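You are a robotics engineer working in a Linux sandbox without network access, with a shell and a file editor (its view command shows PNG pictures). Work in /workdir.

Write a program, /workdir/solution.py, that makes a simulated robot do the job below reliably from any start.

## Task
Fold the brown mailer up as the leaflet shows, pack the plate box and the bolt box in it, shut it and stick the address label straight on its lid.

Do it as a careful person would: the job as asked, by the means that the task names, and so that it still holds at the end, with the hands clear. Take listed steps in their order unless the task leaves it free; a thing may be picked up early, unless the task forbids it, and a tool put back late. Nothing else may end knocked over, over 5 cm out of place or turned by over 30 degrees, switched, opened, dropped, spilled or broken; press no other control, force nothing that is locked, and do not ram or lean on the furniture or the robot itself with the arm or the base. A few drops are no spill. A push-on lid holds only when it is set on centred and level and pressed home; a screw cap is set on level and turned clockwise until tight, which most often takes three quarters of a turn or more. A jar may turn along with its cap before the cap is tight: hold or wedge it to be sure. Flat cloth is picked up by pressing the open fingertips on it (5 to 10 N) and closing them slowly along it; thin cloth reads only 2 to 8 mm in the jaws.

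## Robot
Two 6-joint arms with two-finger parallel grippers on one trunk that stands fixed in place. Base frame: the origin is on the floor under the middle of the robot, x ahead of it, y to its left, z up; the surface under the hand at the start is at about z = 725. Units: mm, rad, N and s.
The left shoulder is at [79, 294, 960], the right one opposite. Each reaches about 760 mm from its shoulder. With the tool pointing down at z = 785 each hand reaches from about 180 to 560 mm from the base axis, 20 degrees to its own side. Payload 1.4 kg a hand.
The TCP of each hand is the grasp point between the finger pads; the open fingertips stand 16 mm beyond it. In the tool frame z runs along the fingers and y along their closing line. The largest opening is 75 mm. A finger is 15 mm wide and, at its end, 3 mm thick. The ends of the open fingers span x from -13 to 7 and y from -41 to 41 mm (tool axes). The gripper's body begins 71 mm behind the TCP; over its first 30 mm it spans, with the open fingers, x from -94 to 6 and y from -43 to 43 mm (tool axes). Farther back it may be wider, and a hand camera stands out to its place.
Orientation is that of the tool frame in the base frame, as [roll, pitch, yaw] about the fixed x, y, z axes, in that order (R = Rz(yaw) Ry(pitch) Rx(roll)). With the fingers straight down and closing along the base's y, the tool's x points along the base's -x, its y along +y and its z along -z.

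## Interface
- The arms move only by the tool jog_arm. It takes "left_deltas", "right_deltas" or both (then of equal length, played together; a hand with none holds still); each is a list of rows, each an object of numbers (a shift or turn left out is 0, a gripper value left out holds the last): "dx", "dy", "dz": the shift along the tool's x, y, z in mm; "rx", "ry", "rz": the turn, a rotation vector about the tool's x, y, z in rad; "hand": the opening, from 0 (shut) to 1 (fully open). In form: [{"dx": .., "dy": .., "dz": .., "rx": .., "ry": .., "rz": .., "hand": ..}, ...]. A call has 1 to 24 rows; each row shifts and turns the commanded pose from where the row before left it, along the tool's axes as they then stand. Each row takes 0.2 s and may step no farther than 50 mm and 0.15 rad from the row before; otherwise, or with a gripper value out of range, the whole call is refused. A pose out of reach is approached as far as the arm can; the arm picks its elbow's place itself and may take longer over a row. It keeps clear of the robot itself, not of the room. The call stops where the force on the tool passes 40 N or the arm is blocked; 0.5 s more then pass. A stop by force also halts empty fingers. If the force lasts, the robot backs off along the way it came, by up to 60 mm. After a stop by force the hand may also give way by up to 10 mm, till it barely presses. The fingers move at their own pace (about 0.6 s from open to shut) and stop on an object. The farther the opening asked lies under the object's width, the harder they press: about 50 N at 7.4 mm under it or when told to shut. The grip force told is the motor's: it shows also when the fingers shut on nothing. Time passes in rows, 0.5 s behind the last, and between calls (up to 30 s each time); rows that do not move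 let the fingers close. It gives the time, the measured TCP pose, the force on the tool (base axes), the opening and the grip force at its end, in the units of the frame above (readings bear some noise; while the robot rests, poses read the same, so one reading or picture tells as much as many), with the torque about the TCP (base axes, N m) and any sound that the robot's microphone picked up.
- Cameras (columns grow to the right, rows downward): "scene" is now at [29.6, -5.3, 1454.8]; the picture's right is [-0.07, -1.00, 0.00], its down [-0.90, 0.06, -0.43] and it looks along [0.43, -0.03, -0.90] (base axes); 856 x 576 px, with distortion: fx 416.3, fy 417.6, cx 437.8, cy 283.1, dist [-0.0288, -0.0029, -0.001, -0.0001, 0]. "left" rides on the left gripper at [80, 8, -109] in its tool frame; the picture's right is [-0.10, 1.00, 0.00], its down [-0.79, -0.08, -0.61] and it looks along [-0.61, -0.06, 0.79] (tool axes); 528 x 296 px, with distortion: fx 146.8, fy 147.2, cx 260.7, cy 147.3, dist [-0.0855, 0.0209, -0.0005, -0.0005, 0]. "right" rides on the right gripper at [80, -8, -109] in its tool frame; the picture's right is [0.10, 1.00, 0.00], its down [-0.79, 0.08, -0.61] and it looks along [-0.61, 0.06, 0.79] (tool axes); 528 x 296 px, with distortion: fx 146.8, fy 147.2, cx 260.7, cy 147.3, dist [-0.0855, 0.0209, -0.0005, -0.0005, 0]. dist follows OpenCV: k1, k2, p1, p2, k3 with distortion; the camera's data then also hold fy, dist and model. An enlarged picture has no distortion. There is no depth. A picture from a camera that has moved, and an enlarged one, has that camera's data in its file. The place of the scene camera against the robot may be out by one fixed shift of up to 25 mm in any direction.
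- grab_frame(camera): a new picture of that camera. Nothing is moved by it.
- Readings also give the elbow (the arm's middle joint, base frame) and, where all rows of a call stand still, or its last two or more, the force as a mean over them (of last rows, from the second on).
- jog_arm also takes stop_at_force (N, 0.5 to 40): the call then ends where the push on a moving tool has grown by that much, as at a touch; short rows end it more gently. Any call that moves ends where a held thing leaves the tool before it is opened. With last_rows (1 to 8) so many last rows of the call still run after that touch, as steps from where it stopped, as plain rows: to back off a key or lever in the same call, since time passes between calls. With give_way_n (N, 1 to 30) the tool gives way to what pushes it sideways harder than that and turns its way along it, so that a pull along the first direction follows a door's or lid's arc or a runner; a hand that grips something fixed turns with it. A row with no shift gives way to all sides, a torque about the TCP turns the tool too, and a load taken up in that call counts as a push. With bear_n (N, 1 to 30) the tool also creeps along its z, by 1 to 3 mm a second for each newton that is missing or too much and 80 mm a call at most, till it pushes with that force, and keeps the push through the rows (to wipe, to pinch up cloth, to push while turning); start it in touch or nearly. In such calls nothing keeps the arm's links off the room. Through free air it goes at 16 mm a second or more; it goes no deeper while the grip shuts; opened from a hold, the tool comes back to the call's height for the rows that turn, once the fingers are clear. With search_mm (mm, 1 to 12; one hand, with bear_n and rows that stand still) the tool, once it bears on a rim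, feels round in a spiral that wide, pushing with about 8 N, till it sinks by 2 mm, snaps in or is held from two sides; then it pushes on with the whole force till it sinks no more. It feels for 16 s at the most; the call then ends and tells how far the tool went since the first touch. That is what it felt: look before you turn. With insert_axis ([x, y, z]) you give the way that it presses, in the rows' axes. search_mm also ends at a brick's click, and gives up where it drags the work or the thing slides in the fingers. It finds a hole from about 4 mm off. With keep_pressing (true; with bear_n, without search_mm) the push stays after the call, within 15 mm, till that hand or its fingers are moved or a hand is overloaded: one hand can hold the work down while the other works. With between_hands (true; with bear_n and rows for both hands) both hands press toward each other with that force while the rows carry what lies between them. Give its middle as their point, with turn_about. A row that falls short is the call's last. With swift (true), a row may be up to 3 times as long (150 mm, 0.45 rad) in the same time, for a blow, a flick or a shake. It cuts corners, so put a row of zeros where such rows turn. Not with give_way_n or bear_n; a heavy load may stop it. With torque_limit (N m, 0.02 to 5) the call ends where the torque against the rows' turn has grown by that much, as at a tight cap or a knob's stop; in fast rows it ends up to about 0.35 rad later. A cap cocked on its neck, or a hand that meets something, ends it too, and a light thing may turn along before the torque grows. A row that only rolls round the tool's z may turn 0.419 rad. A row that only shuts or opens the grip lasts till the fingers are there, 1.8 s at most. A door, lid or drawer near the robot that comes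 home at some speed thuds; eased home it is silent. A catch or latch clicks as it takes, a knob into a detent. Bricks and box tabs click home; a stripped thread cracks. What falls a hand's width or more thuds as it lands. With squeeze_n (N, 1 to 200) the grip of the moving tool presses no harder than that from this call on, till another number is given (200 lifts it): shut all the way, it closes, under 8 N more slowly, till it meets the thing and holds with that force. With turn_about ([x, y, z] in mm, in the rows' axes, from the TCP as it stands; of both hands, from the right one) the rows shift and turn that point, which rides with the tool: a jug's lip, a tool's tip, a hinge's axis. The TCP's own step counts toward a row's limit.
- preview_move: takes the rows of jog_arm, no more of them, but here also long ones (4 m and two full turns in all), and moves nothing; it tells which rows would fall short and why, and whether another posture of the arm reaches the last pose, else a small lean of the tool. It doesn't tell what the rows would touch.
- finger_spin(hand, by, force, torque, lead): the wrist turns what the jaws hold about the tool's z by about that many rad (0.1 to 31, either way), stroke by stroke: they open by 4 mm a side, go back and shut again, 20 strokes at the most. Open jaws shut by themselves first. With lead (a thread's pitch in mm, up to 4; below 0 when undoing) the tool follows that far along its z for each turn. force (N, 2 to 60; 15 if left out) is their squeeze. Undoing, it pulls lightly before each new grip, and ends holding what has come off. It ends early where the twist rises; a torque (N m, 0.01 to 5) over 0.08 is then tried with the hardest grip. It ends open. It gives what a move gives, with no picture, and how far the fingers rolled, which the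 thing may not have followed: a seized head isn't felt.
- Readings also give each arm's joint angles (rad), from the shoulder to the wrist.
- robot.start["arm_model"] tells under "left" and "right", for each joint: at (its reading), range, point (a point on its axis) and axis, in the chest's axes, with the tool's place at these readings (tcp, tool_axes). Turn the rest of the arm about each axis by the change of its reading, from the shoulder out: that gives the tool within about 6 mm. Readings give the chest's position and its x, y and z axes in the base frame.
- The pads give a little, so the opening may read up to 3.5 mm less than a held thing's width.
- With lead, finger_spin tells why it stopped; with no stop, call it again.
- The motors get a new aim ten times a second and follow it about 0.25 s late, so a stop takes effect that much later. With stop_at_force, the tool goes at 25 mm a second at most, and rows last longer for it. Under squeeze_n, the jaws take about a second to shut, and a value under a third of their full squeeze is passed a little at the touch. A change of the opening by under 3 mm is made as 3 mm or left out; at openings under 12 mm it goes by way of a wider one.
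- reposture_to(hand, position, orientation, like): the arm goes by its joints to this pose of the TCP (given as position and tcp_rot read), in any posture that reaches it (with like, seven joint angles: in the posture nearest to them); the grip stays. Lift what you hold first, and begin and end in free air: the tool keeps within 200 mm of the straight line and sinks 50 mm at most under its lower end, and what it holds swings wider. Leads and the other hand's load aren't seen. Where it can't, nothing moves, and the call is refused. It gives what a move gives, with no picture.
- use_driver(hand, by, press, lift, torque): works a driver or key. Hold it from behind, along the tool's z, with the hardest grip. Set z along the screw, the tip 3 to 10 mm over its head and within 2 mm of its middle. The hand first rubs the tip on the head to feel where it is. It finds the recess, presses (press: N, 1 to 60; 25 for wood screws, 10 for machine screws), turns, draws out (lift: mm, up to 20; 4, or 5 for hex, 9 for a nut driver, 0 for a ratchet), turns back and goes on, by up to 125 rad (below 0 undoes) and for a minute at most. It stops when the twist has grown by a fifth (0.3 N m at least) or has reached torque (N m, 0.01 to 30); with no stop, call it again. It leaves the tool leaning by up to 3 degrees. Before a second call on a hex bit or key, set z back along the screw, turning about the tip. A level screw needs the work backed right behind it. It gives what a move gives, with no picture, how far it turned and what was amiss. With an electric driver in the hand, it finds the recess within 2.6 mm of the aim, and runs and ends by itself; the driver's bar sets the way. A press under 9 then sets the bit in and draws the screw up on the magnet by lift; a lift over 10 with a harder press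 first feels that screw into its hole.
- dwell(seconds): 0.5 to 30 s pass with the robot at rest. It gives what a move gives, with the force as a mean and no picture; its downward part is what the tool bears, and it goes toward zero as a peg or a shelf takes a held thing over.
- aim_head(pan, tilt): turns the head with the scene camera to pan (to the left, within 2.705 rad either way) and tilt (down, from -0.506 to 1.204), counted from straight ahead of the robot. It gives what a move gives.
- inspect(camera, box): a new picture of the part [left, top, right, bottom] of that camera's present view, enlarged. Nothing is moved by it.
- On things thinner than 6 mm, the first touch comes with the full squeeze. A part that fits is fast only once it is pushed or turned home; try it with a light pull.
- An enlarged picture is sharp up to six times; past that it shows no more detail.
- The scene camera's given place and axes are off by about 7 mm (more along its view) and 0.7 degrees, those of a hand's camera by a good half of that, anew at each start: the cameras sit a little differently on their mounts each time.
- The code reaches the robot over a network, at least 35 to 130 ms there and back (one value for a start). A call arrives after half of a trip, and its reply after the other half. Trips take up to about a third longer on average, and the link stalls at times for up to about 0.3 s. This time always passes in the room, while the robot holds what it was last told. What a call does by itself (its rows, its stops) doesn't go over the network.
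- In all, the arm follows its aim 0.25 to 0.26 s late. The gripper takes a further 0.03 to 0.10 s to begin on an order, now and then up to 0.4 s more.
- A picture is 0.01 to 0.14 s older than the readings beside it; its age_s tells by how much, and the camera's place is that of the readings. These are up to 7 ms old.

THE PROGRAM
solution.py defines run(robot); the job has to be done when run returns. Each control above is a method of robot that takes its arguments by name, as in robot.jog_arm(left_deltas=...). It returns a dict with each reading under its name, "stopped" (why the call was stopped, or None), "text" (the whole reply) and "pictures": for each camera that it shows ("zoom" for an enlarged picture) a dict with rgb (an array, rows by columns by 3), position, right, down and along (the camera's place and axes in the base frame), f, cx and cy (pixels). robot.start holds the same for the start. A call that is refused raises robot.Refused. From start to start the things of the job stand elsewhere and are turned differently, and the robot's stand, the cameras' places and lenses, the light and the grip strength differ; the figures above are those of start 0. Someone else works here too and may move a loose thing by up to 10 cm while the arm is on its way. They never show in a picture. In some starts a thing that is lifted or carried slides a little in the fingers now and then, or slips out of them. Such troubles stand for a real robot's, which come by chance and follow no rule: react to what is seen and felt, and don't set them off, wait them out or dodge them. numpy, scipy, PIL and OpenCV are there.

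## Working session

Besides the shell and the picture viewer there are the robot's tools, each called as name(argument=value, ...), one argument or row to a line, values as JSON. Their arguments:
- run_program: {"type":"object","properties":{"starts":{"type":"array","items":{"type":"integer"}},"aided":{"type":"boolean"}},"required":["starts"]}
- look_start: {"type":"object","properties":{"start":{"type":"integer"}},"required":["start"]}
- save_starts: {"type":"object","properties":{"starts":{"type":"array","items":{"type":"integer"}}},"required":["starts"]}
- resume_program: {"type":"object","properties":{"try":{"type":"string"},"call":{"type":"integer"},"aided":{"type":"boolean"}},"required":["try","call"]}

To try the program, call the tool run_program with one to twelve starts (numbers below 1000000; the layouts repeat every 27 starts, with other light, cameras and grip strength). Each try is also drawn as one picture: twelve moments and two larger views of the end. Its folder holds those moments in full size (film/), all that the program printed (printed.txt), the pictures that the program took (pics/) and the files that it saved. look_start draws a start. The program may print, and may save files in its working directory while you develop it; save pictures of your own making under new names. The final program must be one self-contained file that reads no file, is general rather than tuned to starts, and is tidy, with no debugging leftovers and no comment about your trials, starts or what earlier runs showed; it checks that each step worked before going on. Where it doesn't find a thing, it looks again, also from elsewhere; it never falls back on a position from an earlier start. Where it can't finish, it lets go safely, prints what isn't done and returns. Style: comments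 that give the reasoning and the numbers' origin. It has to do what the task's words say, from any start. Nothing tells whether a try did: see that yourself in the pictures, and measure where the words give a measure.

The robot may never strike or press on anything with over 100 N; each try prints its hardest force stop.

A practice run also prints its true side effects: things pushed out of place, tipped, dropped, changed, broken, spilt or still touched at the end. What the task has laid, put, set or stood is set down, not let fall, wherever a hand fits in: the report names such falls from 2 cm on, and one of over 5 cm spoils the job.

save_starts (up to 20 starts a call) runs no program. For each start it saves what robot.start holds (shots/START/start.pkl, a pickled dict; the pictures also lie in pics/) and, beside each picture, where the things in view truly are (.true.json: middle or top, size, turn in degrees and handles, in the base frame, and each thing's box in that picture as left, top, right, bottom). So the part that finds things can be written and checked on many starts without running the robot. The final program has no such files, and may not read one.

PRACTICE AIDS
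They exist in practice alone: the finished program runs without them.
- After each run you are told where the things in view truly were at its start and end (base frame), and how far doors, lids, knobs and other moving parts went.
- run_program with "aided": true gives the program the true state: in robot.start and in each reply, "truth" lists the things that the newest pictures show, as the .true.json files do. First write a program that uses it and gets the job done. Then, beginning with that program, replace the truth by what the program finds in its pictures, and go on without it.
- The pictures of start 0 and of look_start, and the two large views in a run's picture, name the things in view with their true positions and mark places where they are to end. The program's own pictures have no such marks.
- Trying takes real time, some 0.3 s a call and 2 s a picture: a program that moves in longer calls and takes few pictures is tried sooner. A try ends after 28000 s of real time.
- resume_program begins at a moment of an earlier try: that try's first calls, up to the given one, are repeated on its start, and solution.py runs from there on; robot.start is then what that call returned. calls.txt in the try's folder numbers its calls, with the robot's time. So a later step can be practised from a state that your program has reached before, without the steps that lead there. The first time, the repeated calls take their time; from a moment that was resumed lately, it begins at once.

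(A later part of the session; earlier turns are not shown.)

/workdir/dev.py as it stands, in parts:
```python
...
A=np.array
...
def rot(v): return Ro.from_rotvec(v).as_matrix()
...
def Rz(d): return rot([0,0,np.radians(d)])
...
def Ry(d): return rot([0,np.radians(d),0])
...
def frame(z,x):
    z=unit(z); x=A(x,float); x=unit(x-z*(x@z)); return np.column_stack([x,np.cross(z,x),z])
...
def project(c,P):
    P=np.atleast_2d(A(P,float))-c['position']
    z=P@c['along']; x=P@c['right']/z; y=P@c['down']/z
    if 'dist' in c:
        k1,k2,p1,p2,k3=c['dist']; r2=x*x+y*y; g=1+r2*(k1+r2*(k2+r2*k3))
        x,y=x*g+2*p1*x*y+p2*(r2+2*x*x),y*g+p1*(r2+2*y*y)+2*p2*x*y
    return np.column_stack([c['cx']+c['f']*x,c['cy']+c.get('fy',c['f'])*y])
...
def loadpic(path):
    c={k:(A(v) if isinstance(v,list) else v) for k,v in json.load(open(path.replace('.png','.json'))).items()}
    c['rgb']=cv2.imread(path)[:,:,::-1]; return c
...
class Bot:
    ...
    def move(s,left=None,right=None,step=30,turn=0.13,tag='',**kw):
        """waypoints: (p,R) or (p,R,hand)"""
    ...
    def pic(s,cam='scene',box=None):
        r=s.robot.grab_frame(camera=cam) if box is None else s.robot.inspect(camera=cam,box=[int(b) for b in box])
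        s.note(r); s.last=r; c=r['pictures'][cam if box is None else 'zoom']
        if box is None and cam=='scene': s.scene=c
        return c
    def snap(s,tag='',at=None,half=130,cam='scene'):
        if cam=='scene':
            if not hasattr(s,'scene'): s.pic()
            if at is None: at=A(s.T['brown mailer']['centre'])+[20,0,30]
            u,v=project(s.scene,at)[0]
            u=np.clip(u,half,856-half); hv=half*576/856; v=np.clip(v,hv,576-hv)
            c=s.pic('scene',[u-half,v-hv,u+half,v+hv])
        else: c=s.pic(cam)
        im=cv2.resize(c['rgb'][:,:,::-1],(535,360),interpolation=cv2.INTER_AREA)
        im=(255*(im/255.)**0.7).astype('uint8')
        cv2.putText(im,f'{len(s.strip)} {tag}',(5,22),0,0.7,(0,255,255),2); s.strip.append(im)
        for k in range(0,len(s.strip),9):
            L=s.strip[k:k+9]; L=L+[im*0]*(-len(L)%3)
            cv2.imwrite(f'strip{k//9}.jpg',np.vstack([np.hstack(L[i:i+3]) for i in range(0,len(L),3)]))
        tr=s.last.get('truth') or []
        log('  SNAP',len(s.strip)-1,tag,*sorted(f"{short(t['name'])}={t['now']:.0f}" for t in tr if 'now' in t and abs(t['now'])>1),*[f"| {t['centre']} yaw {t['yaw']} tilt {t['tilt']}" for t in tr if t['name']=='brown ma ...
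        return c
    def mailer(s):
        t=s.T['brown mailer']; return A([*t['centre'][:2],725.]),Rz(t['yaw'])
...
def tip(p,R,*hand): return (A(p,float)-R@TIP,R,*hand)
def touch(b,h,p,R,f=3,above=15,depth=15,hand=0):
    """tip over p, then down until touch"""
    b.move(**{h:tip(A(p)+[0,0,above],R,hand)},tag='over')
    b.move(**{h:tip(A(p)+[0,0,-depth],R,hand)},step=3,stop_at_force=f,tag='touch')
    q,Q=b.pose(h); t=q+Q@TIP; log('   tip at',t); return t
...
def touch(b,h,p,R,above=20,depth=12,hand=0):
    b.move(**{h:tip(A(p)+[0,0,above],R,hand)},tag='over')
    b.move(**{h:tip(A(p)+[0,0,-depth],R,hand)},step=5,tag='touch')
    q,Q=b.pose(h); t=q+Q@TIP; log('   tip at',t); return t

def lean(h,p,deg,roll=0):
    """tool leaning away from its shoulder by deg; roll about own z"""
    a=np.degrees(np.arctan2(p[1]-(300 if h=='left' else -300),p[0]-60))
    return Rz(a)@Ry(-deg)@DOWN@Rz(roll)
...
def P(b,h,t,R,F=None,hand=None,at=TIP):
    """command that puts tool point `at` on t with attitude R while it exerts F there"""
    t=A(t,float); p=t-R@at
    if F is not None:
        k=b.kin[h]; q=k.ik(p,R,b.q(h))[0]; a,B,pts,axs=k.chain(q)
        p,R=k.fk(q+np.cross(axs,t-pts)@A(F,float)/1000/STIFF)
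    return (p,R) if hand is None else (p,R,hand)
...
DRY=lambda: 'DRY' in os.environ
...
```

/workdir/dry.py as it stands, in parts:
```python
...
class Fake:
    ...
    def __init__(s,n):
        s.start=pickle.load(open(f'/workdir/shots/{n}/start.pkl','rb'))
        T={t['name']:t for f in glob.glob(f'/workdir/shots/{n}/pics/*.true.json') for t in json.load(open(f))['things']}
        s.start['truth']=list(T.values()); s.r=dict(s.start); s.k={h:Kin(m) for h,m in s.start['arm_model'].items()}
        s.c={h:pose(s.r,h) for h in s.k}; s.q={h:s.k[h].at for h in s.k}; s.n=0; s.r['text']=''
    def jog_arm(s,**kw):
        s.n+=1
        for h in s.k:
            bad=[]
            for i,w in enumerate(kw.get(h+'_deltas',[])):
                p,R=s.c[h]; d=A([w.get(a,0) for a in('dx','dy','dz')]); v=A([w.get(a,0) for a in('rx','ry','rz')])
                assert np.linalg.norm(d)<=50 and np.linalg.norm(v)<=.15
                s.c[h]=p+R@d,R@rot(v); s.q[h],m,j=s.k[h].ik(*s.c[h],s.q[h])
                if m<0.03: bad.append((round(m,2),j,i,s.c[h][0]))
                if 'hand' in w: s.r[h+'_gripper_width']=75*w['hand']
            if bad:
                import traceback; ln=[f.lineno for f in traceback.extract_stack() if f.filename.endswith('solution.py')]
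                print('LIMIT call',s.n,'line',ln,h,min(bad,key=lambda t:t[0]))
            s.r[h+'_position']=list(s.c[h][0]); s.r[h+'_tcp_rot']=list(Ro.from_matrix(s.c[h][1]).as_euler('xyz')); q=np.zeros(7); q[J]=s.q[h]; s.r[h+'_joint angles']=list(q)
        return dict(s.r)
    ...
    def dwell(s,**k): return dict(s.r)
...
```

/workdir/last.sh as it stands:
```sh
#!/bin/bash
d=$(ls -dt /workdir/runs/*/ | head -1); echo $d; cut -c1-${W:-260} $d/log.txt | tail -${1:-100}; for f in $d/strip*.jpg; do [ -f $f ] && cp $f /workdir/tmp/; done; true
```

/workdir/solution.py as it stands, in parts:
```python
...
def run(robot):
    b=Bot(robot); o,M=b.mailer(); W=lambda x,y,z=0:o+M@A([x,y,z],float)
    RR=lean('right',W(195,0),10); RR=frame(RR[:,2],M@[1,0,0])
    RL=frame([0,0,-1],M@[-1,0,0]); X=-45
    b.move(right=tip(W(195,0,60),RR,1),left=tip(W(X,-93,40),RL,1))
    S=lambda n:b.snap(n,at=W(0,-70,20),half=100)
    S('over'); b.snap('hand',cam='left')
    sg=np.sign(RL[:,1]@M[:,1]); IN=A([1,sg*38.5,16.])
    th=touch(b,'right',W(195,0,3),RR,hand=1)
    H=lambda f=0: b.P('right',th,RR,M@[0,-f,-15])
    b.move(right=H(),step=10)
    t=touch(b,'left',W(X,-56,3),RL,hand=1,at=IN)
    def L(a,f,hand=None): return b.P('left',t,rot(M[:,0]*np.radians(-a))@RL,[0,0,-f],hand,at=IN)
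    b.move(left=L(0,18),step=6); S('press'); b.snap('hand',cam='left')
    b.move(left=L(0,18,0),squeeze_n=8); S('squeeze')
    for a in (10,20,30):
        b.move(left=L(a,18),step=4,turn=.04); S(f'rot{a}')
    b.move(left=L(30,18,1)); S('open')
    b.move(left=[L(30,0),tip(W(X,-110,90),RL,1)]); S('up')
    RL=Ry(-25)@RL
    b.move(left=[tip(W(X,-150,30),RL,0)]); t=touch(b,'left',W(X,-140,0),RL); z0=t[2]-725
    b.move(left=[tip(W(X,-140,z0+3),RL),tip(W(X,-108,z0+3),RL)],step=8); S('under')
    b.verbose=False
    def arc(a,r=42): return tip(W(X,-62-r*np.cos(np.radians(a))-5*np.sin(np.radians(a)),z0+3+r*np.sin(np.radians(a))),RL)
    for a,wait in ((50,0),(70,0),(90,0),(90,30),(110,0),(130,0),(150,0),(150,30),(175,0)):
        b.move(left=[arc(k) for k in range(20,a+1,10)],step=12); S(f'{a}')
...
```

```bash
cd /workdir; ./last.sh
```

```text
/workdir/runs/020_start25/
3s  l [355.  182.6 784.5] e[ 1.4 -0.6  3.5] F[ 0.4 -0.5  1.5] w75 r [436.5 -57.8 805.3] e[0.6 1.6 4.4] F[-0.7 -0.1  0.5] w75
  SNAP 0 over | [445.0, 136.0, 726.0] yaw -92.0 tilt 0
  SNAP 1 hand | [445.0, 136.0, 726.0] yaw -92.0 tilt 0
4s over r [435.9 -56.7 767.6] e[0.  2.7 3.7] F[0.6 0.8 0.4] w75
6s touch r [436.7 -58.4 748.6] e[ 7.1  3.8 17.2] F[0.6 0.5 8.9] w75
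   tip at [439.1 -57.9 732.8] want [438.2 -58.9 728. ]
8s  r [434.5 -57.3 747.6] e[36.6 18.7 41.6] F[ 0.5 -1.8 16. ] w74
9s over l [353.2 183.4 767.1] e[1.1 0.1 3.1] F[ 0.  -0.5  0.3] w75
11s touch l [353.8 182.3 745.5] e[ 7.7 -1.5 10.6] F[-1.1 -1.   7.8] w75
   tip at [392.4 182.1 729.6] want [390.6 182.9 728. ]
13s  l [351.7 181.6 744.3] e[41.9 -5.3 25.8] F[ 1.1 -1.3 17.9] w75
  SNAP 2 press | [445.0, 136.0, 727.0] yaw -92.0 tilt 0
  SNAP 3 hand | [445.0, 136.0, 727.0] yaw -92.0 tilt 0
19s  l [363.3 180.  743.3] e[53.5 -6.9 24.8] F[ 2.6  0.1 15.6] w26
  SNAP 4 squeeze | [443.0, 136.0, 727.0] yaw -92.0 tilt 0
21s  l [373.5 179.7 742.4] e[40.6 -0.4 20.3] F[ 3.1  1.  10.5] w0
  SNAP 5 rot10 | [441.0, 137.0, 727.0] yaw -91.0 tilt 0
24s  l [376.7 180.2 740.6] e[19.5  5.6 20.3] F[ 1.3  1.4 10.3] w0
  SNAP 6 rot20 | [441.0, 137.0, 727.0] yaw -91.0 tilt 0
26s  l [380.2 180.8 738.4] e[-0.1 10.2 25.1] F[-0.5  1.9  9.7] w0
  SNAP 7 rot30 | [441.0, 137.0, 727.0] yaw -91.0 tilt 0
27s  l [352.9 181.3 757.1] e[-27.4  10.7  43.8] F[-0.9 -0.1 13.1] w74
  SNAP 8 open | [441.0, 137.0, 727.0] yaw -91.0 tilt 0
29s  l [337.2 184.8 829.2] e[ 0.6  1.  -1.8] F[ 1.2 -0.2 -0.3] w74
  SNAP 9 up | [441.0, 137.0, 727.0] yaw -91.0 tilt 0
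31s  l [292.8 184.7 769.1] e[ 2.9 -0.5 -0.4] F[ 1.  -0.8 -0.1] w55
32s over l [299.  186.7 758.1] e[-0.9  1.8 -1.4] F[ 0.  0. -1.] w44
34s touch l [290.7 185.8 745.9] e[-2.7 -0.8 15.7] F[-15.7  -3.   35.6] w11
   tip at [297.2 187.2 731.3] want [306.7 185.9 725. ]
36s  l [290.6 188.2 744.4] e[-41.2   4.5  -4.4] F[-16.9  -4.8  24.7] w0
  SNAP 10 under | [441.0, 137.0, 727.0] yaw -91.0 tilt 0
  SNAP 11 50 | [441.0, 137.0, 727.0] yaw -91.0 tilt 0
```

View /workdir/tmp/strip0.jpg

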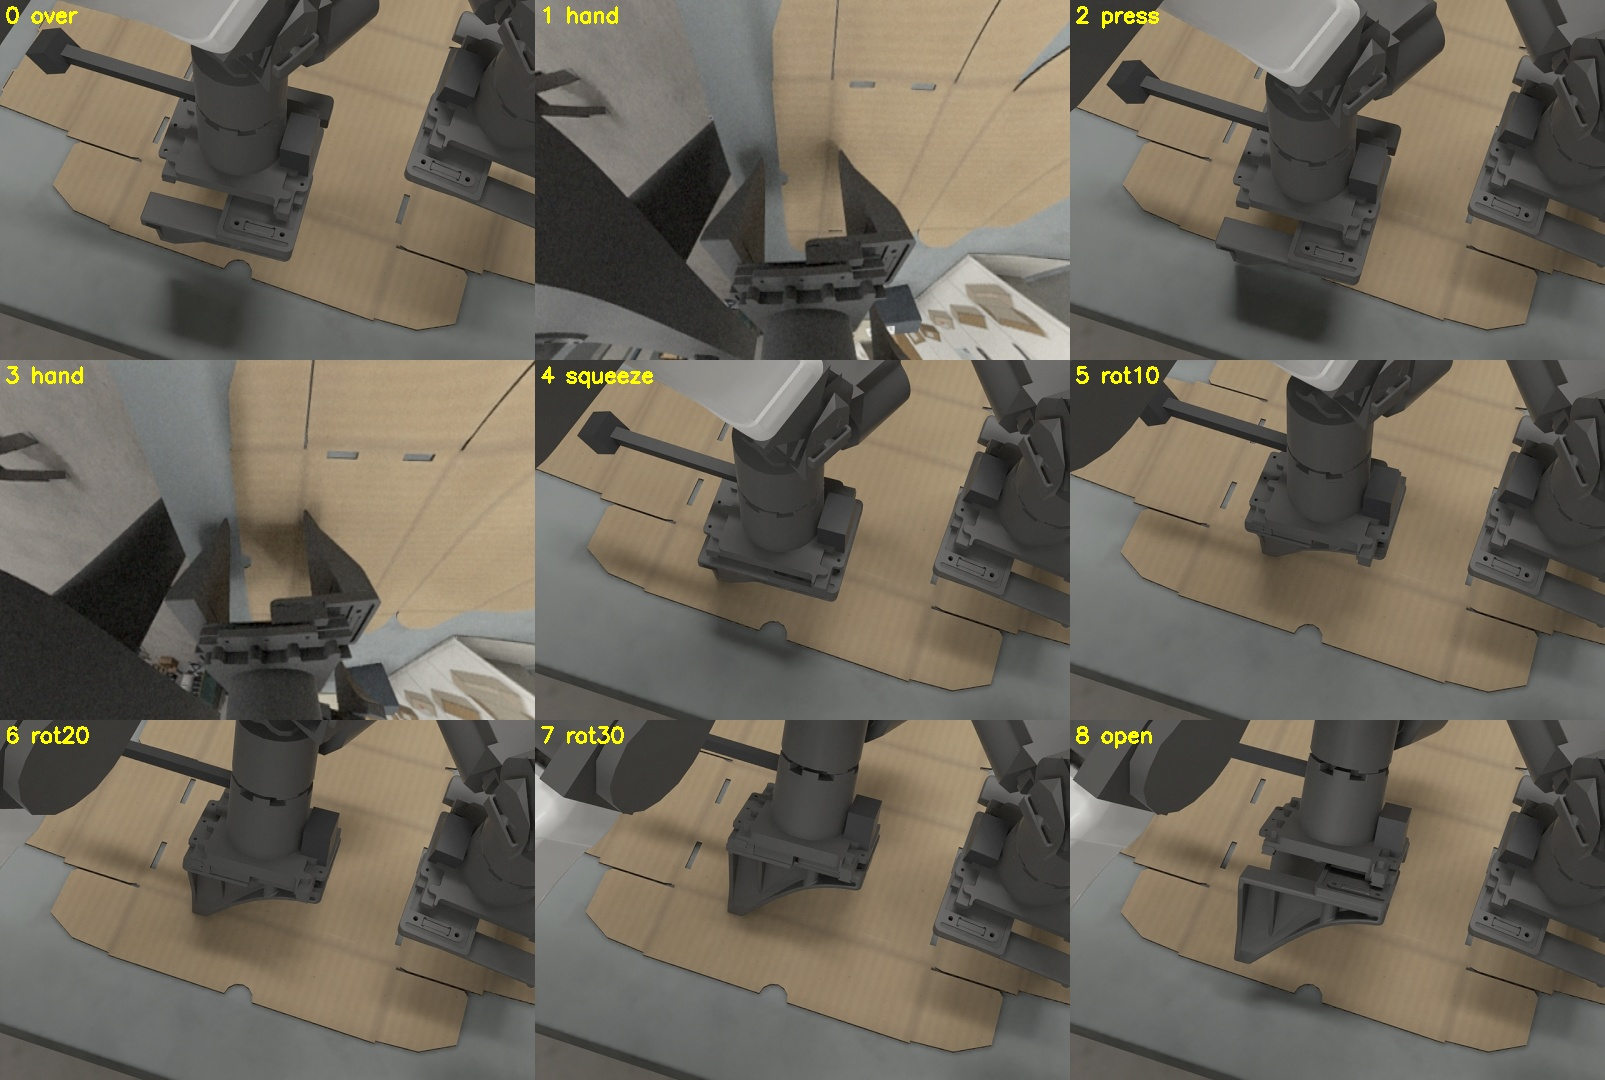

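```bash
cd /workdir; python3 - <<'E'
s=open('solution.py').read()
s=s.replace("""    b.move(left=L(0,18),step=6); S('press'); b.snap('hand',cam='left')
    b.move(left=L(0,18,0),squeeze_n=8); S('squeeze')
    for a in (10,20,30):""","""    b.move(left=L(-6,18),step=6); S('press'); b.snap('hand',cam='left')
    b.move(left=L(-6,18,0),squeeze_n=9); S('squeeze')
    for a in (5,15,30):""")
s=s.replace("b.move(left=L(30,18,1)); S('open')","b.move(left=L(30,18,1),squeeze_n=200); S('open')")
s=s.replace("    S('over'); b.snap('hand',cam='left')\n","")
open('solution.py','w').write(s)
E
python3 dry.py 25
```

```text
dry ok 35
```

run_program(
  starts=[25],
  aided=true,
)

```text
start 25: the program ran to its end; ended at 38 s after 29 calls; force stops 0; side effects: kit box right inner is still touched; picture: runs/021_start25/film.png
truly, at the start (base frame, mm): brown mailer middle [445.0, 136.0, 726.0], turned -92.0 degrees; plate box middle [441.0, 571.0, 735.0], turned -131.0 degrees; brown mailer inside top [449.0, 136.0, 728.0], turned -92.0 degrees; bolt box middle [590.0, 327.0, 734.0], turned -3.0 degrees; address label middle [565.0, -279.0, 800.0], turned -70.0 degrees; brown mailer left front ear middle [358.0, 272.0, 726.0], turned to -0.0 degrees (shut 90.0, open 0.0); brown mailer right front ear middle [348.0, 7.0, 726.0], turned to -0.0 degrees (shut 90.0, open 0.0); brown mailer front wall middle [352.0, 139.0, 726.0], turned to 0.0 degrees (shut 90.0, open 0.0); brown mailer left outer wall middle [450.0, 276.0, 726.0], turned to 0.0 degrees (shut 90.0, open 0.0); brown mailer left wall top middle [451.0, 311.0, 726.0], turned to 0.0 degrees (shut 90.0, open 0.0); brown mailer right outer wall middle [439.0, -4.0, 726.0], turned to 0.0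 degrees (shut 90.0, open 0.0); brown mailer right wall top middle [438.0, -39.0, 726.0], turned to 0.0 degrees (shut 90.0, open 0.0); brown mailer left inner wall middle [452.0, 345.0, 726.0], turned to 0.0 degrees (shut 90.0, open 0.0); brown mailer right inner wall middle [437.0, -73.0, 726.0], turned to 0.0 degrees (shut 90.0, open 0.0); brown mailer left back ear middle [541.0, 265.0, 726.0], turned to 0.0 degrees (shut 90.0, open 0.0); brown mailer right back ear middle [531.0, 0.0, 726.0], turned to 0.0 degrees (shut 90.0, open 0.0)
truly, at the end (base frame, mm): brown mailer middle [440.0, 137.0, 727.0], turned -91.0 degrees; plate box middle [441.0, 571.0, 735.0], turned -131.0 degrees; bolt box middle [590.0, 327.0, 734.0], turned -3.0 degrees; brown mailer right wall top middle [437.0, -38.0, 726.0], turned to -0.3 degrees (shut 90.0, open 0.0); brown mailer right inner wall middle [437.0, -72.0, 726.0], turned to 0.3 degrees (shut 90.0, open 0.0); brown mailer right outer wall middle [438.0, -3.0, 727.0], turned to -0.0 degrees (shut 90.0, open 0.0); brown mailer front wall middle [347.0, 138.0, 726.0], turned to 0.0 degrees (shut 90.0, open 0.0); brown mailer left front ear middle [350.0, 271.0, 727.0], turned to 0.0 degrees (shut 90.0, open 0.0); brown mailer right front ear middle [346.0, 6.0, 727.0], turned to 0.0 degrees (shut 90.0, open 0.0); brown mailer right back ear middle [530.0, 3.0, 727.0], turned to 0.0 degrees (shut 90.0, open 0.0); brown mailer left outer wall middle [442.0, 277.0, 727.0], turned to -0.0 degrees (shut 90.0, open 0.0); brown mailer left wall top middle [442.0, 312.0, 727.0], turned to -0.0 degrees (shut 90.0, open 0.0); brown mailer left inner wall middle [443.0, 346.0, 727.0], turned to -0.0 degrees (shut 90.0, open 0.0);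 brown mailer right lid wing middle [624.0, 14.0, 727.0], turned to 0.0 degrees (shut 90.0, open 0.0); brown mailer back wall middle [533.0, 136.0, 727.0], turned to -0.0 degrees (shut 90.0, open 0.0); brown mailer left back ear middle [533.0, 268.0, 727.0], turned to 0.0 degrees (shut 90.0, open 0.0)
truly, parts that move: brown mailer left front ear turns from 90 (shut) to 0 (open) degrees: -0 at the start, -0 to -0 on the way, 0 at the end; brown mailer right front ear turns from 90 (shut) to 0 (open) degrees: -0 at the start, -0 to -0 on the way, 0 at the end; brown mailer front wall turns from 90 (shut) to 0 (open) degrees: 0 at the start, 0 to 8.8 on the way, 0 at the end; brown mailer left outer wall turns from 90 (shut) to 0 (open) degrees: 0 at the start, 0 to 0 on the way, -0 at the end; brown mailer left wall top turns from 90 (shut) to 0 (open) degrees: 0 at the start, 0 to 0 on the way, -0 at the end; brown mailer right outer wall turns from 90 (shut) to 0 (open) degrees: 0 at the start, 0 to 0 on the way, -0 at the end; brown mailer right wall top turns from 90 (shut) to 0 (open) degrees: 0 at the start, -0.3 to 0 on the way, -0.3 at the end; brown mailer left inner wall turns from 90 (shut) to 0 (open) degrees: 0 at the start, 0 to 0 on the way, -0 at the end
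```

```bash
cd /workdir; ./last.sh
```

```text
/workdir/runs/021_start25/
3s  l [355.  182.6 784.5] e[ 1.4 -0.6  3.5] F[ 0.4 -0.5  1.5] w75 r [436.5 -57.8 805.3] e[0.6 1.6 4.4] F[-0.7 -0.1  0.5] w75
4s over r [435.8 -58.1 767.6] e[-0.1  1.3  3.7] F[-0.2  0.1  0.9] w75
6s touch r [435.8 -58.  748.9] e[ 6.2  4.2 17.5] F[-0.4 -0.5  6.7] w75
   tip at [438.2 -57.5 733.1] want [438.2 -58.9 728. ]
8s  r [434.2 -57.5 747.8] e[37.1 18.2 41.4] F[ 2.   0.5 15.3] w74
9s over l [352.6 183.9 767.4] e[0.5 0.6 3.4] F[-0.1  0.2  0.5] w75
11s touch l [353.5 182.1 745.2] e[ 7.4 -1.7 10.3] F[-1.3  0.4  7.9] w75
   tip at [392.1 181.9 729.3] want [390.6 182.9 728. ]
13s  l [347.2 181.6 741.2] e[49.9 -9.6 27.5] F[ 4.9 -0.3 20.1] w74
  SNAP 0 press | [445.0, 136.0, 727.0] yaw -92.0 tilt 0
  SNAP 1 hand | [445.0, 136.0, 727.0] yaw -92.0 tilt 0
19s  l [346.  181.7 741.3] e[48.7 -9.5 27.6] F[ 2.5 -0.5 19.1] w60
  SNAP 2 squeeze | [442.0, 137.0, 727.0] yaw -91.0 tilt 0
22s  l [352.7 183.2 746. ] e[32.   0.  25.3] F[-1.1 -1.6 15.4] w60
  SNAP 3 rot5 FRONT=9 | [442.0, 137.0, 727.0] yaw -91.0 tilt 0
24s  l [361.9 181.7 746.9] e[17.2  4.7 25.3] F[-0.1  0.2 12. ] w45
  SNAP 4 rot15 | [441.0, 137.0, 727.0] yaw -91.0 tilt 0
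26s  l [380.6 180.9 738.2] e[ 0.6 10.5 25.2] F[-0.4  2.2  8.6] w0
  SNAP 5 rot30 | [438.0, 137.0, 727.0] yaw -90.0 tilt 0
28s  l [353.  180.8 757.1] e[-27.   10.4  44.1] F[-2.1  0.4 13.4] w74
  SNAP 6 open | [438.0, 137.0, 727.0] yaw -90.0 tilt 0
30s  l [337.7 184.  828.7] e[ 1.1  0.2 -2.3] F[ 2.3 -0.8 -0.6] w75
  SNAP 7 up | [438.0, 137.0, 727.0] yaw -90.0 tilt 0
31s  l [292.4 183.9 769.7] e[ 2.5 -1.3  0.2] F[0.4 0.2 0.1] w0
32s over l [298.6 185.5 758.6] e[-1.3  0.6 -0.9] F[-1.1 -0.1  1.1] w0
34s touch l [299.  183.  744.3] e[ 5.6 -3.6 14.1] F[-9.8 -2.1 24.1] w0
   tip at [306.1 184.1 730. ] want [306.7 185.9 725. ]
36s  l [304.7 186.6 745.1] e[-27.1   2.9  -2.3] F[-13.6  -2.4  19.7] w0
  SNAP 8 under | [438.0, 137.0, 727.0] yaw -90.0 tilt 0
  SNAP 9 50 | [440.0, 137.0, 727.0] yaw -91.0 tilt 0
```

```bash
cd /workdir; cat > solution.py <<'E'
import sys; sys.path.insert(0,'/workdir')
from dev import *
def run(robot):
    b=Bot(robot); o,M=b.mailer(); W=lambda x,y,z=0:o+M@A([x,y,z],float)
    RR=lean('right',W(195,0),10); RR=frame(RR[:,2],M@[1,0,0])
    RL=frame([0,0,-1],M@[-1,0,0]); X=-45
    b.move(right=tip(W(195,0,60),RR,1),left=tip(W(X,-93,40),RL,1))
    S=lambda n:b.snap(n,at=W(0,-70,20),half=100)
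    Z=lambda n:b.snap(n,cam='left',box=[190,100,340,200])
    sg=np.sign(RL[:,1]@M[:,1]); IN=A([1,sg*38.5,16.])
    t=touch(b,'left',W(X,-52,3),RL,hand=1,at=IN,depth=2,f=1)
    def L(a,f,hand=None): return b.P('left',t,rot(M[:,0]*np.radians(-a))@RL,[0,0,-f],hand,at=IN)
    b.move(left=L(-5,28),step=6); Z('press')
    b.move(left=L(-5,28,0),squeeze_n=8); Z('squeeze')
    for a in (5,15,30):
        b.move(left=L(a,28),step=4,turn=.04); Z(f'rot{a}'); S('')
    b.move(left=L(30,28,1),squeeze_n=200); S('open')
    b.move(left=[L(30,0),tip(W(X,-110,90),RL,1)]); S('up')
    th=touch(b,'right',W(195,0,3),RR,hand=1)
    H=lambda f=0: b.P('right',th,RR,M@[0,-f,-15])
    b.move(right=H(),step=10)
    RL=Ry(-25)@RL; z0=7
    b.move(left=[tip(W(X,-145,30),RL,0),tip(W(X,-145,z0+2),RL,0)])
    b.move(left=[tip(W(X,-108,z0+2),RL)],step=8); S('under')
    b.verbose=False
    def arc(a,r=42): return tip(W(X,-62-r*np.cos(np.radians(a))-5*np.sin(np.radians(a)),z0-3+r*np.sin(np.radians(a))),RL)
    for a,wait in ((50,0),(70,0),(90,0),(90,30),(110,0),(130,0),(150,0),(150,30),(175,0)):
        b.move(left=[arc(k) for k in range(20,a+1,10)],step=12); S(f'{a}')
        if b.T['brown mailer front wall']['now']<20 and not DRY(): return
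        if wait: robot.dwell(seconds=wait)
        b.move(left=[arc(k) for k in range(a,5,-15)]+[tip(W(X,-108,z0+2),RL)],step=12); S(f'rel {a} {wait}')
    robot.dwell(seconds=20); S('20s')
E
python3 - <<'E'
s=open('/workdir/dev.py').read()
s=s.replace("def snap(s,tag='',at=None,half=130,cam='scene'):","def snap(s,tag='',at=None,half=130,cam='scene',box=None):").replace("else: c=s.pic(cam)","else: c=s.pic(cam,box)")
open('/workdir/dev.py','w').write(s)
E
python3 dry.py 25
```

```text
dry ok 33
```

run_program(
  starts=[25],
  aided=true,
)

```text
start 25: the program ran to its end; ended at 38 s after 29 calls; force stops 0; side effects: kit box right inner is still touched; picture: runs/022_start25/film.png
truly, at the start (base frame, mm): brown mailer middle [445.0, 136.0, 726.0], turned -92.0 degrees; plate box middle [441.0, 571.0, 735.0], turned -131.0 degrees; brown mailer inside top [449.0, 136.0, 728.0], turned -92.0 degrees; bolt box middle [590.0, 327.0, 734.0], turned -3.0 degrees; address label middle [565.0, -279.0, 800.0], turned -70.0 degrees; brown mailer left front ear middle [358.0, 272.0, 726.0], turned to -0.0 degrees (shut 90.0, open 0.0); brown mailer right front ear middle [348.0, 7.0, 726.0], turned to -0.0 degrees (shut 90.0, open 0.0); brown mailer front wall middle [352.0, 139.0, 726.0], turned to 0.0 degrees (shut 90.0, open 0.0); brown mailer left outer wall middle [450.0, 276.0, 726.0], turned to 0.0 degrees (shut 90.0, open 0.0); brown mailer left wall top middle [451.0, 311.0, 726.0], turned to 0.0 degrees (shut 90.0, open 0.0); brown mailer right outer wall middle [439.0, -4.0, 726.0], turned to 0.0 degrees (shut 90.0, open 0.0); brown mailer right wall top middle [438.0, -39.0, 726.0], turned to 0.0 degrees (shut 90.0, open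 0.0); brown mailer left inner wall middle [452.0, 345.0, 726.0], turned to 0.0 degrees (shut 90.0, open 0.0); brown mailer right inner wall middle [437.0, -73.0, 726.0], turned to 0.0 degrees (shut 90.0, open 0.0); brown mailer left back ear middle [541.0, 265.0, 726.0], turned to 0.0 degrees (shut 90.0, open 0.0); brown mailer right back ear middle [531.0, 0.0, 726.0], turned to 0.0 degrees (shut 90.0, open 0.0)
truly, at the end (base frame, mm): brown mailer middle [438.0, 134.0, 727.0], turned -92.0 degrees; plate box middle [441.0, 571.0, 735.0], turned -131.0 degrees; bolt box middle [590.0, 327.0, 734.0], turned -3.0 degrees; address label middle [565.0, -279.0, 800.0], turned -70.0 degrees; brown mailer right wall top middle [433.0, -41.0, 726.0], turned to -0.1 degrees (shut 90.0, open 0.0); brown mailer right inner wall middle [432.0, -75.0, 726.0], turned to 0.2 degrees (shut 90.0, open 0.0); brown mailer right outer wall middle [434.0, -6.0, 727.0], turned to -0.0 degrees (shut 90.0, open 0.0); brown mailer front wall middle [345.0, 136.0, 727.0], turned to 0.1 degrees (shut 90.0, open 0.0); brown mailer left front ear middle [350.0, 269.0, 727.0], turned to 0.1 degrees (shut 90.0, open 0.0); brown mailer right back ear middle [526.0, -1.0, 727.0], turned to 0.0 degrees (shut 90.0, open 0.0); brown mailer right front ear middle [342.0, 4.0, 727.0], turned to 0.0 degrees (shut 90.0, open 0.0); brown mailer left outer wall middle [442.0, 274.0, 727.0], turned to 0.1 degrees (shut 90.0, open 0.0); brown mailer left wall top middle [443.0, 309.0, 727.0], turned to -0.0 degrees (shut 90.0, open 0.0); brown mailer left inner wall middle [444.0, 343.0, 727.0], turned to -0.0 degrees (shut 90.0, open 0.0); brown mailer right lid wing middle [620.0, 8.0, 727.0], turned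 to 0.0 degrees (shut 90.0, open 0.0); brown mailer back wall middle [531.0, 131.0, 727.0], turned to -0.0 degrees (shut 90.0, open 0.0)
truly, parts that move: brown mailer left front ear turns from 90 (shut) to 0 (open) degrees: -0 at the start, -0 to 0.1 on the way, 0.1 at the end; brown mailer right front ear turns from 90 (shut) to 0 (open) degrees: -0 at the start, -0 to -0 on the way, 0 at the end; brown mailer front wall turns from 90 (shut) to 0 (open) degrees: 0 at the start, -0.1 to 0.1 on the way, 0.1 at the end; brown mailer left outer wall turns from 90 (shut) to 0 (open) degrees: 0 at the start, 0 to 0.1 on the way, 0.1 at the end; brown mailer left wall top turns from 90 (shut) to 0 (open) degrees: 0 at the start, 0 to 0 on the way, -0 at the end; brown mailer right outer wall turns from 90 (shut) to 0 (open) degrees: 0 at the start, 0 to 0 on the way, -0 at the end; brown mailer right wall top turns from 90 (shut) to 0 (open) degrees: 0 at the start, -0.1 to 0 on the way, -0.1 at the end; brown mailer left inner wall turns from 90 (shut) to 0 (open) degrees: 0 at the start, 0 to 0 on the way, -0 at the end
```

```bash
cd /workdir; ./last.sh
```

```text
/workdir/runs/022_start25/
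3s  l [353.8 182.8 783.5] e[ 0.2 -0.4  2.5] F[ 0.3 -0.4  1.4] w75 r [436.1 -57.8 805.8] e[0.2 1.6 4.9] F[0.  0.4 0.6] w75
4s over l [357.  182.5 765.4] e[ 0.9 -0.6  1.4] F[-1.2  0.3  0.2] w75
6s touch l [358.  181.7 746.4] e[ 4.3 -1.6  6.1] F[-0.6 -1.4  3.3] w75
   tip at [396.6 181.5 730.6] want [394.6 182.8 728. ]
9s  l [348.3 180.5 738.6] e[ 75.9 -14.5  34.1] F[ 1.9 -0.2 27.6] w75
  SNAP 0 press | [445.0, 136.0, 727.0] yaw -92.0 tilt 0
15s  l [350.4 180.  738.6] e[ 78.  -15.   34.1] F[ 1.1  0.4 25.5] w70
  SNAP 1 squeeze | [444.0, 136.0, 727.0] yaw -92.0 tilt 0
17s  l [357.5 181.4 744.6] e[53.  -2.5 37. ] F[ 0.6 -0.1 25.6] w68
  SNAP 2 rot5 | [444.0, 136.0, 727.0] yaw -92.0 tilt 0
  SNAP 3  | [444.0, 136.0, 727.0] yaw -92.0 tilt 0
20s  l [378.5 178.3 743.1] e[38.9  3.9 38.9] F[ 2.2  1.5 20.9] w25
  SNAP 4 rot15 | [441.0, 134.0, 727.0] yaw -92.0 tilt 0
  SNAP 5  | [441.0, 134.0, 727.0] yaw -92.0 tilt 0
24s  l [391.7 177.8 736.7] e[ 1.1 13.6 49.8] F[ 0.8  0.6 18.4] w0
  SNAP 6 rot30 | [438.0, 134.0, 727.0] yaw -92.0 tilt 0
  SNAP 7  | [438.0, 134.0, 727.0] yaw -92.0 tilt 0
26s  l [363.2 179.1 755.3] e[-27.4  14.9  68.4] F[-0.1  0.1 22.5] w74
  SNAP 8 open | [438.0, 134.0, 727.0] yaw -92.0 tilt 0
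28s  l [338.6 184.1 830.3] e[ 2.   0.3 -0.7] F[ 1.8  0.4 -0.2] w75
  SNAP 9 up | [438.0, 134.0, 727.0] yaw -92.0 tilt 0
29s over r [435.7 -57.1 768.2] e[-0.2  2.3  4.3] F[0.7 1.2 0.2] w75
31s touch r [435.3 -58.1 749.1] e[ 5.7  4.1 17.7] F[1.  0.7 7.3] w75
   tip at [437.7 -57.6 733.3] want [438.2 -58.9 728. ]
33s  r [433.3 -57.3 747.8] e[36.6 18.5 41.1] F[ 1.  -0.2 14. ] w74
34s  l [298.4 184.2 749.3] e[ 3.5 -0.8  0.8] F[0.3 0.6 1.2] w0
36s  l [332.5 184.  749.5] e[0.7 0.3 1. ] F[-0.2 -0.1 -0.2] w0
  SNAP 10 under | [438.0, 134.0, 727.0] yaw -92.0 tilt 0
  SNAP 11 50 | [438.0, 134.0, 727.0] yaw -92.0 tilt 0
```

View /workdir/tmp/strip0.jpg

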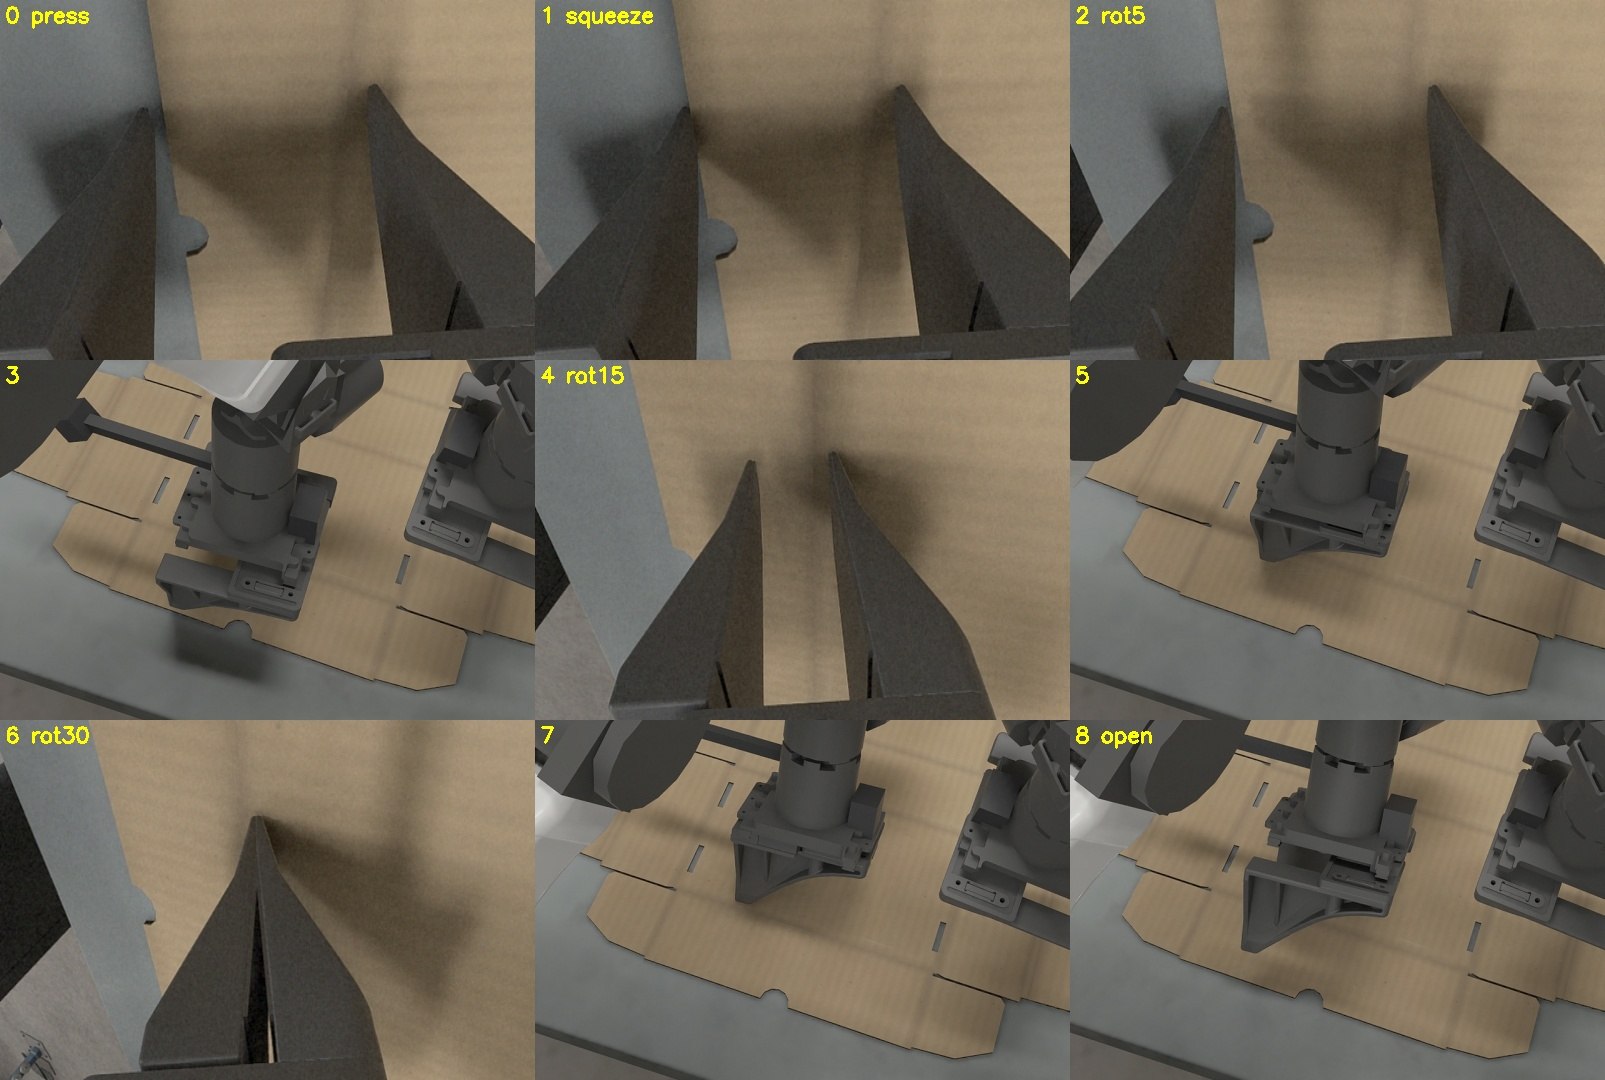

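```bash
cd /workdir; python3 - <<'E'
import json,glob
T=json.load(open(glob.glob('shots/10/pics/*scene*.true.json')[0]))
print(T.keys())
for t in T['things']:
    if 'mailer ' not in t['name'] or 'inside' in t['name'] or 'front wall' in t['name']: print(t)
E
```

```text
dict_keys(['time_s', 'things'])
{'name': 'brown mailer', 'centre': [394.0, 21.0, 726.0], 'size': [216.0, 123.0, 3.0], 'yaw': -90.0, 'tilt': 0, 'foot_top_z': [725.0, 728.0], 'box': [376, 321, 482, 378]}
{'name': 'plate box', 'centre': [336.0, 366.0, 735.0], 'size': [125.0, 46.0, 20.0], 'yaw': -179.0, 'tilt': 0, 'foot_top_z': [725.0, 745.0], 'box': [239, 338, 281, 399]}
{'name': 'brown mailer inside', 'top': [398.0, 21.0, 728.0], 'size': [172.0, 96.0], 'yaw': -90.0}
{'name': 'bolt box', 'centre': [536.0, 351.0, 734.0], 'size': [95.0, 50.0, 19.0], 'yaw': 176.0, 'tilt': 0, 'foot_top_z': [725.0, 744.0], 'box': [275, 270, 309, 307]}
{'name': 'address label', 'centre': [570.0, -256.0, 800.0], 'size': [90.0, 75.0, 0.0], 'yaw': -124.0, 'tilt': 0, 'foot_top_z': [800.0, 801.0], 'box': [536, 270, 570, 286]}
{'name': 'brown mailer front wall', 'centre': [301.0, 21.0, 726.0], 'moves': 'turns', 'axis': [0.0, 1.0, 0.0], 'pivot': [332.0, 21.0, 726.0], 'now': 0.0, 'shut_open': [90.0, 0.0], 'box': [373, 374, 482, 409]}
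```

```bash
cd /workdir; cat > maps.py <<'E'
from dev import *
import glob
# top views of all layouts: scene picture warped to the table plane
tiles=[]
for n in range(27):
    c=loadpic(f'shots/{n}/pics/000_scene.png')
    s=3.2
    X,Y=np.meshgrid(np.arange(900,100,-s),np.arange(700,-600,-s),indexing='ij')
    uv=project(c,np.c_[X.ravel(),Y.ravel(),np.full(X.size,727)]).astype('f4').reshape(*X.shape,2)
    im=cv2.remap(np.ascontiguousarray(c['rgb'][:,:,::-1]),uv,None,cv2.INTER_LINEAR)
    im=(255*(im/255.)**0.7).astype('uint8')
    px=lambda p:(int((700-p[1])/s),int((900-p[0])/s))
    T={t['name']:t for f in glob.glob(f'shots/{n}/pics/*.true.json') for t in json.load(open(f))['things']}
    for k,col in(('plate box',(0,255,255)),('bolt box',(255,100,0)),('address label',(0,0,255)),('brown mailer',(0,255,0))):
        if k in T:
            t=T[k]; R=Rz(t['yaw']); P=[A(t['centre'])+R@[a*t['size'][0]/2,b*t['size'][1]/2,0] for a,b in((1,1),(1,-1),(-1,-1),(-1,1))]
            cv2.polylines(im,[A([px(p) for p in P])],True,col,1)
            if k=='brown mailer': cv2.line(im,px(t['centre']),px(A(t['centre'])+R@[0,295,0]),col,1)
    for y in(300,-300): cv2.circle(im,px([60,y]),int(490/s),(255,255,255),1)
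    cv2.putText(im,str(n),(5,22),0,0.7,(0,255,255),2); tiles.append(im)
tiles.append(im*0)
cv2.imwrite('tmp/maps.jpg',np.vstack([np.hstack(tiles[i:i+4]) for i in range(0,28,4)]))
E
python3 maps.py
```

```text
(no output)
```

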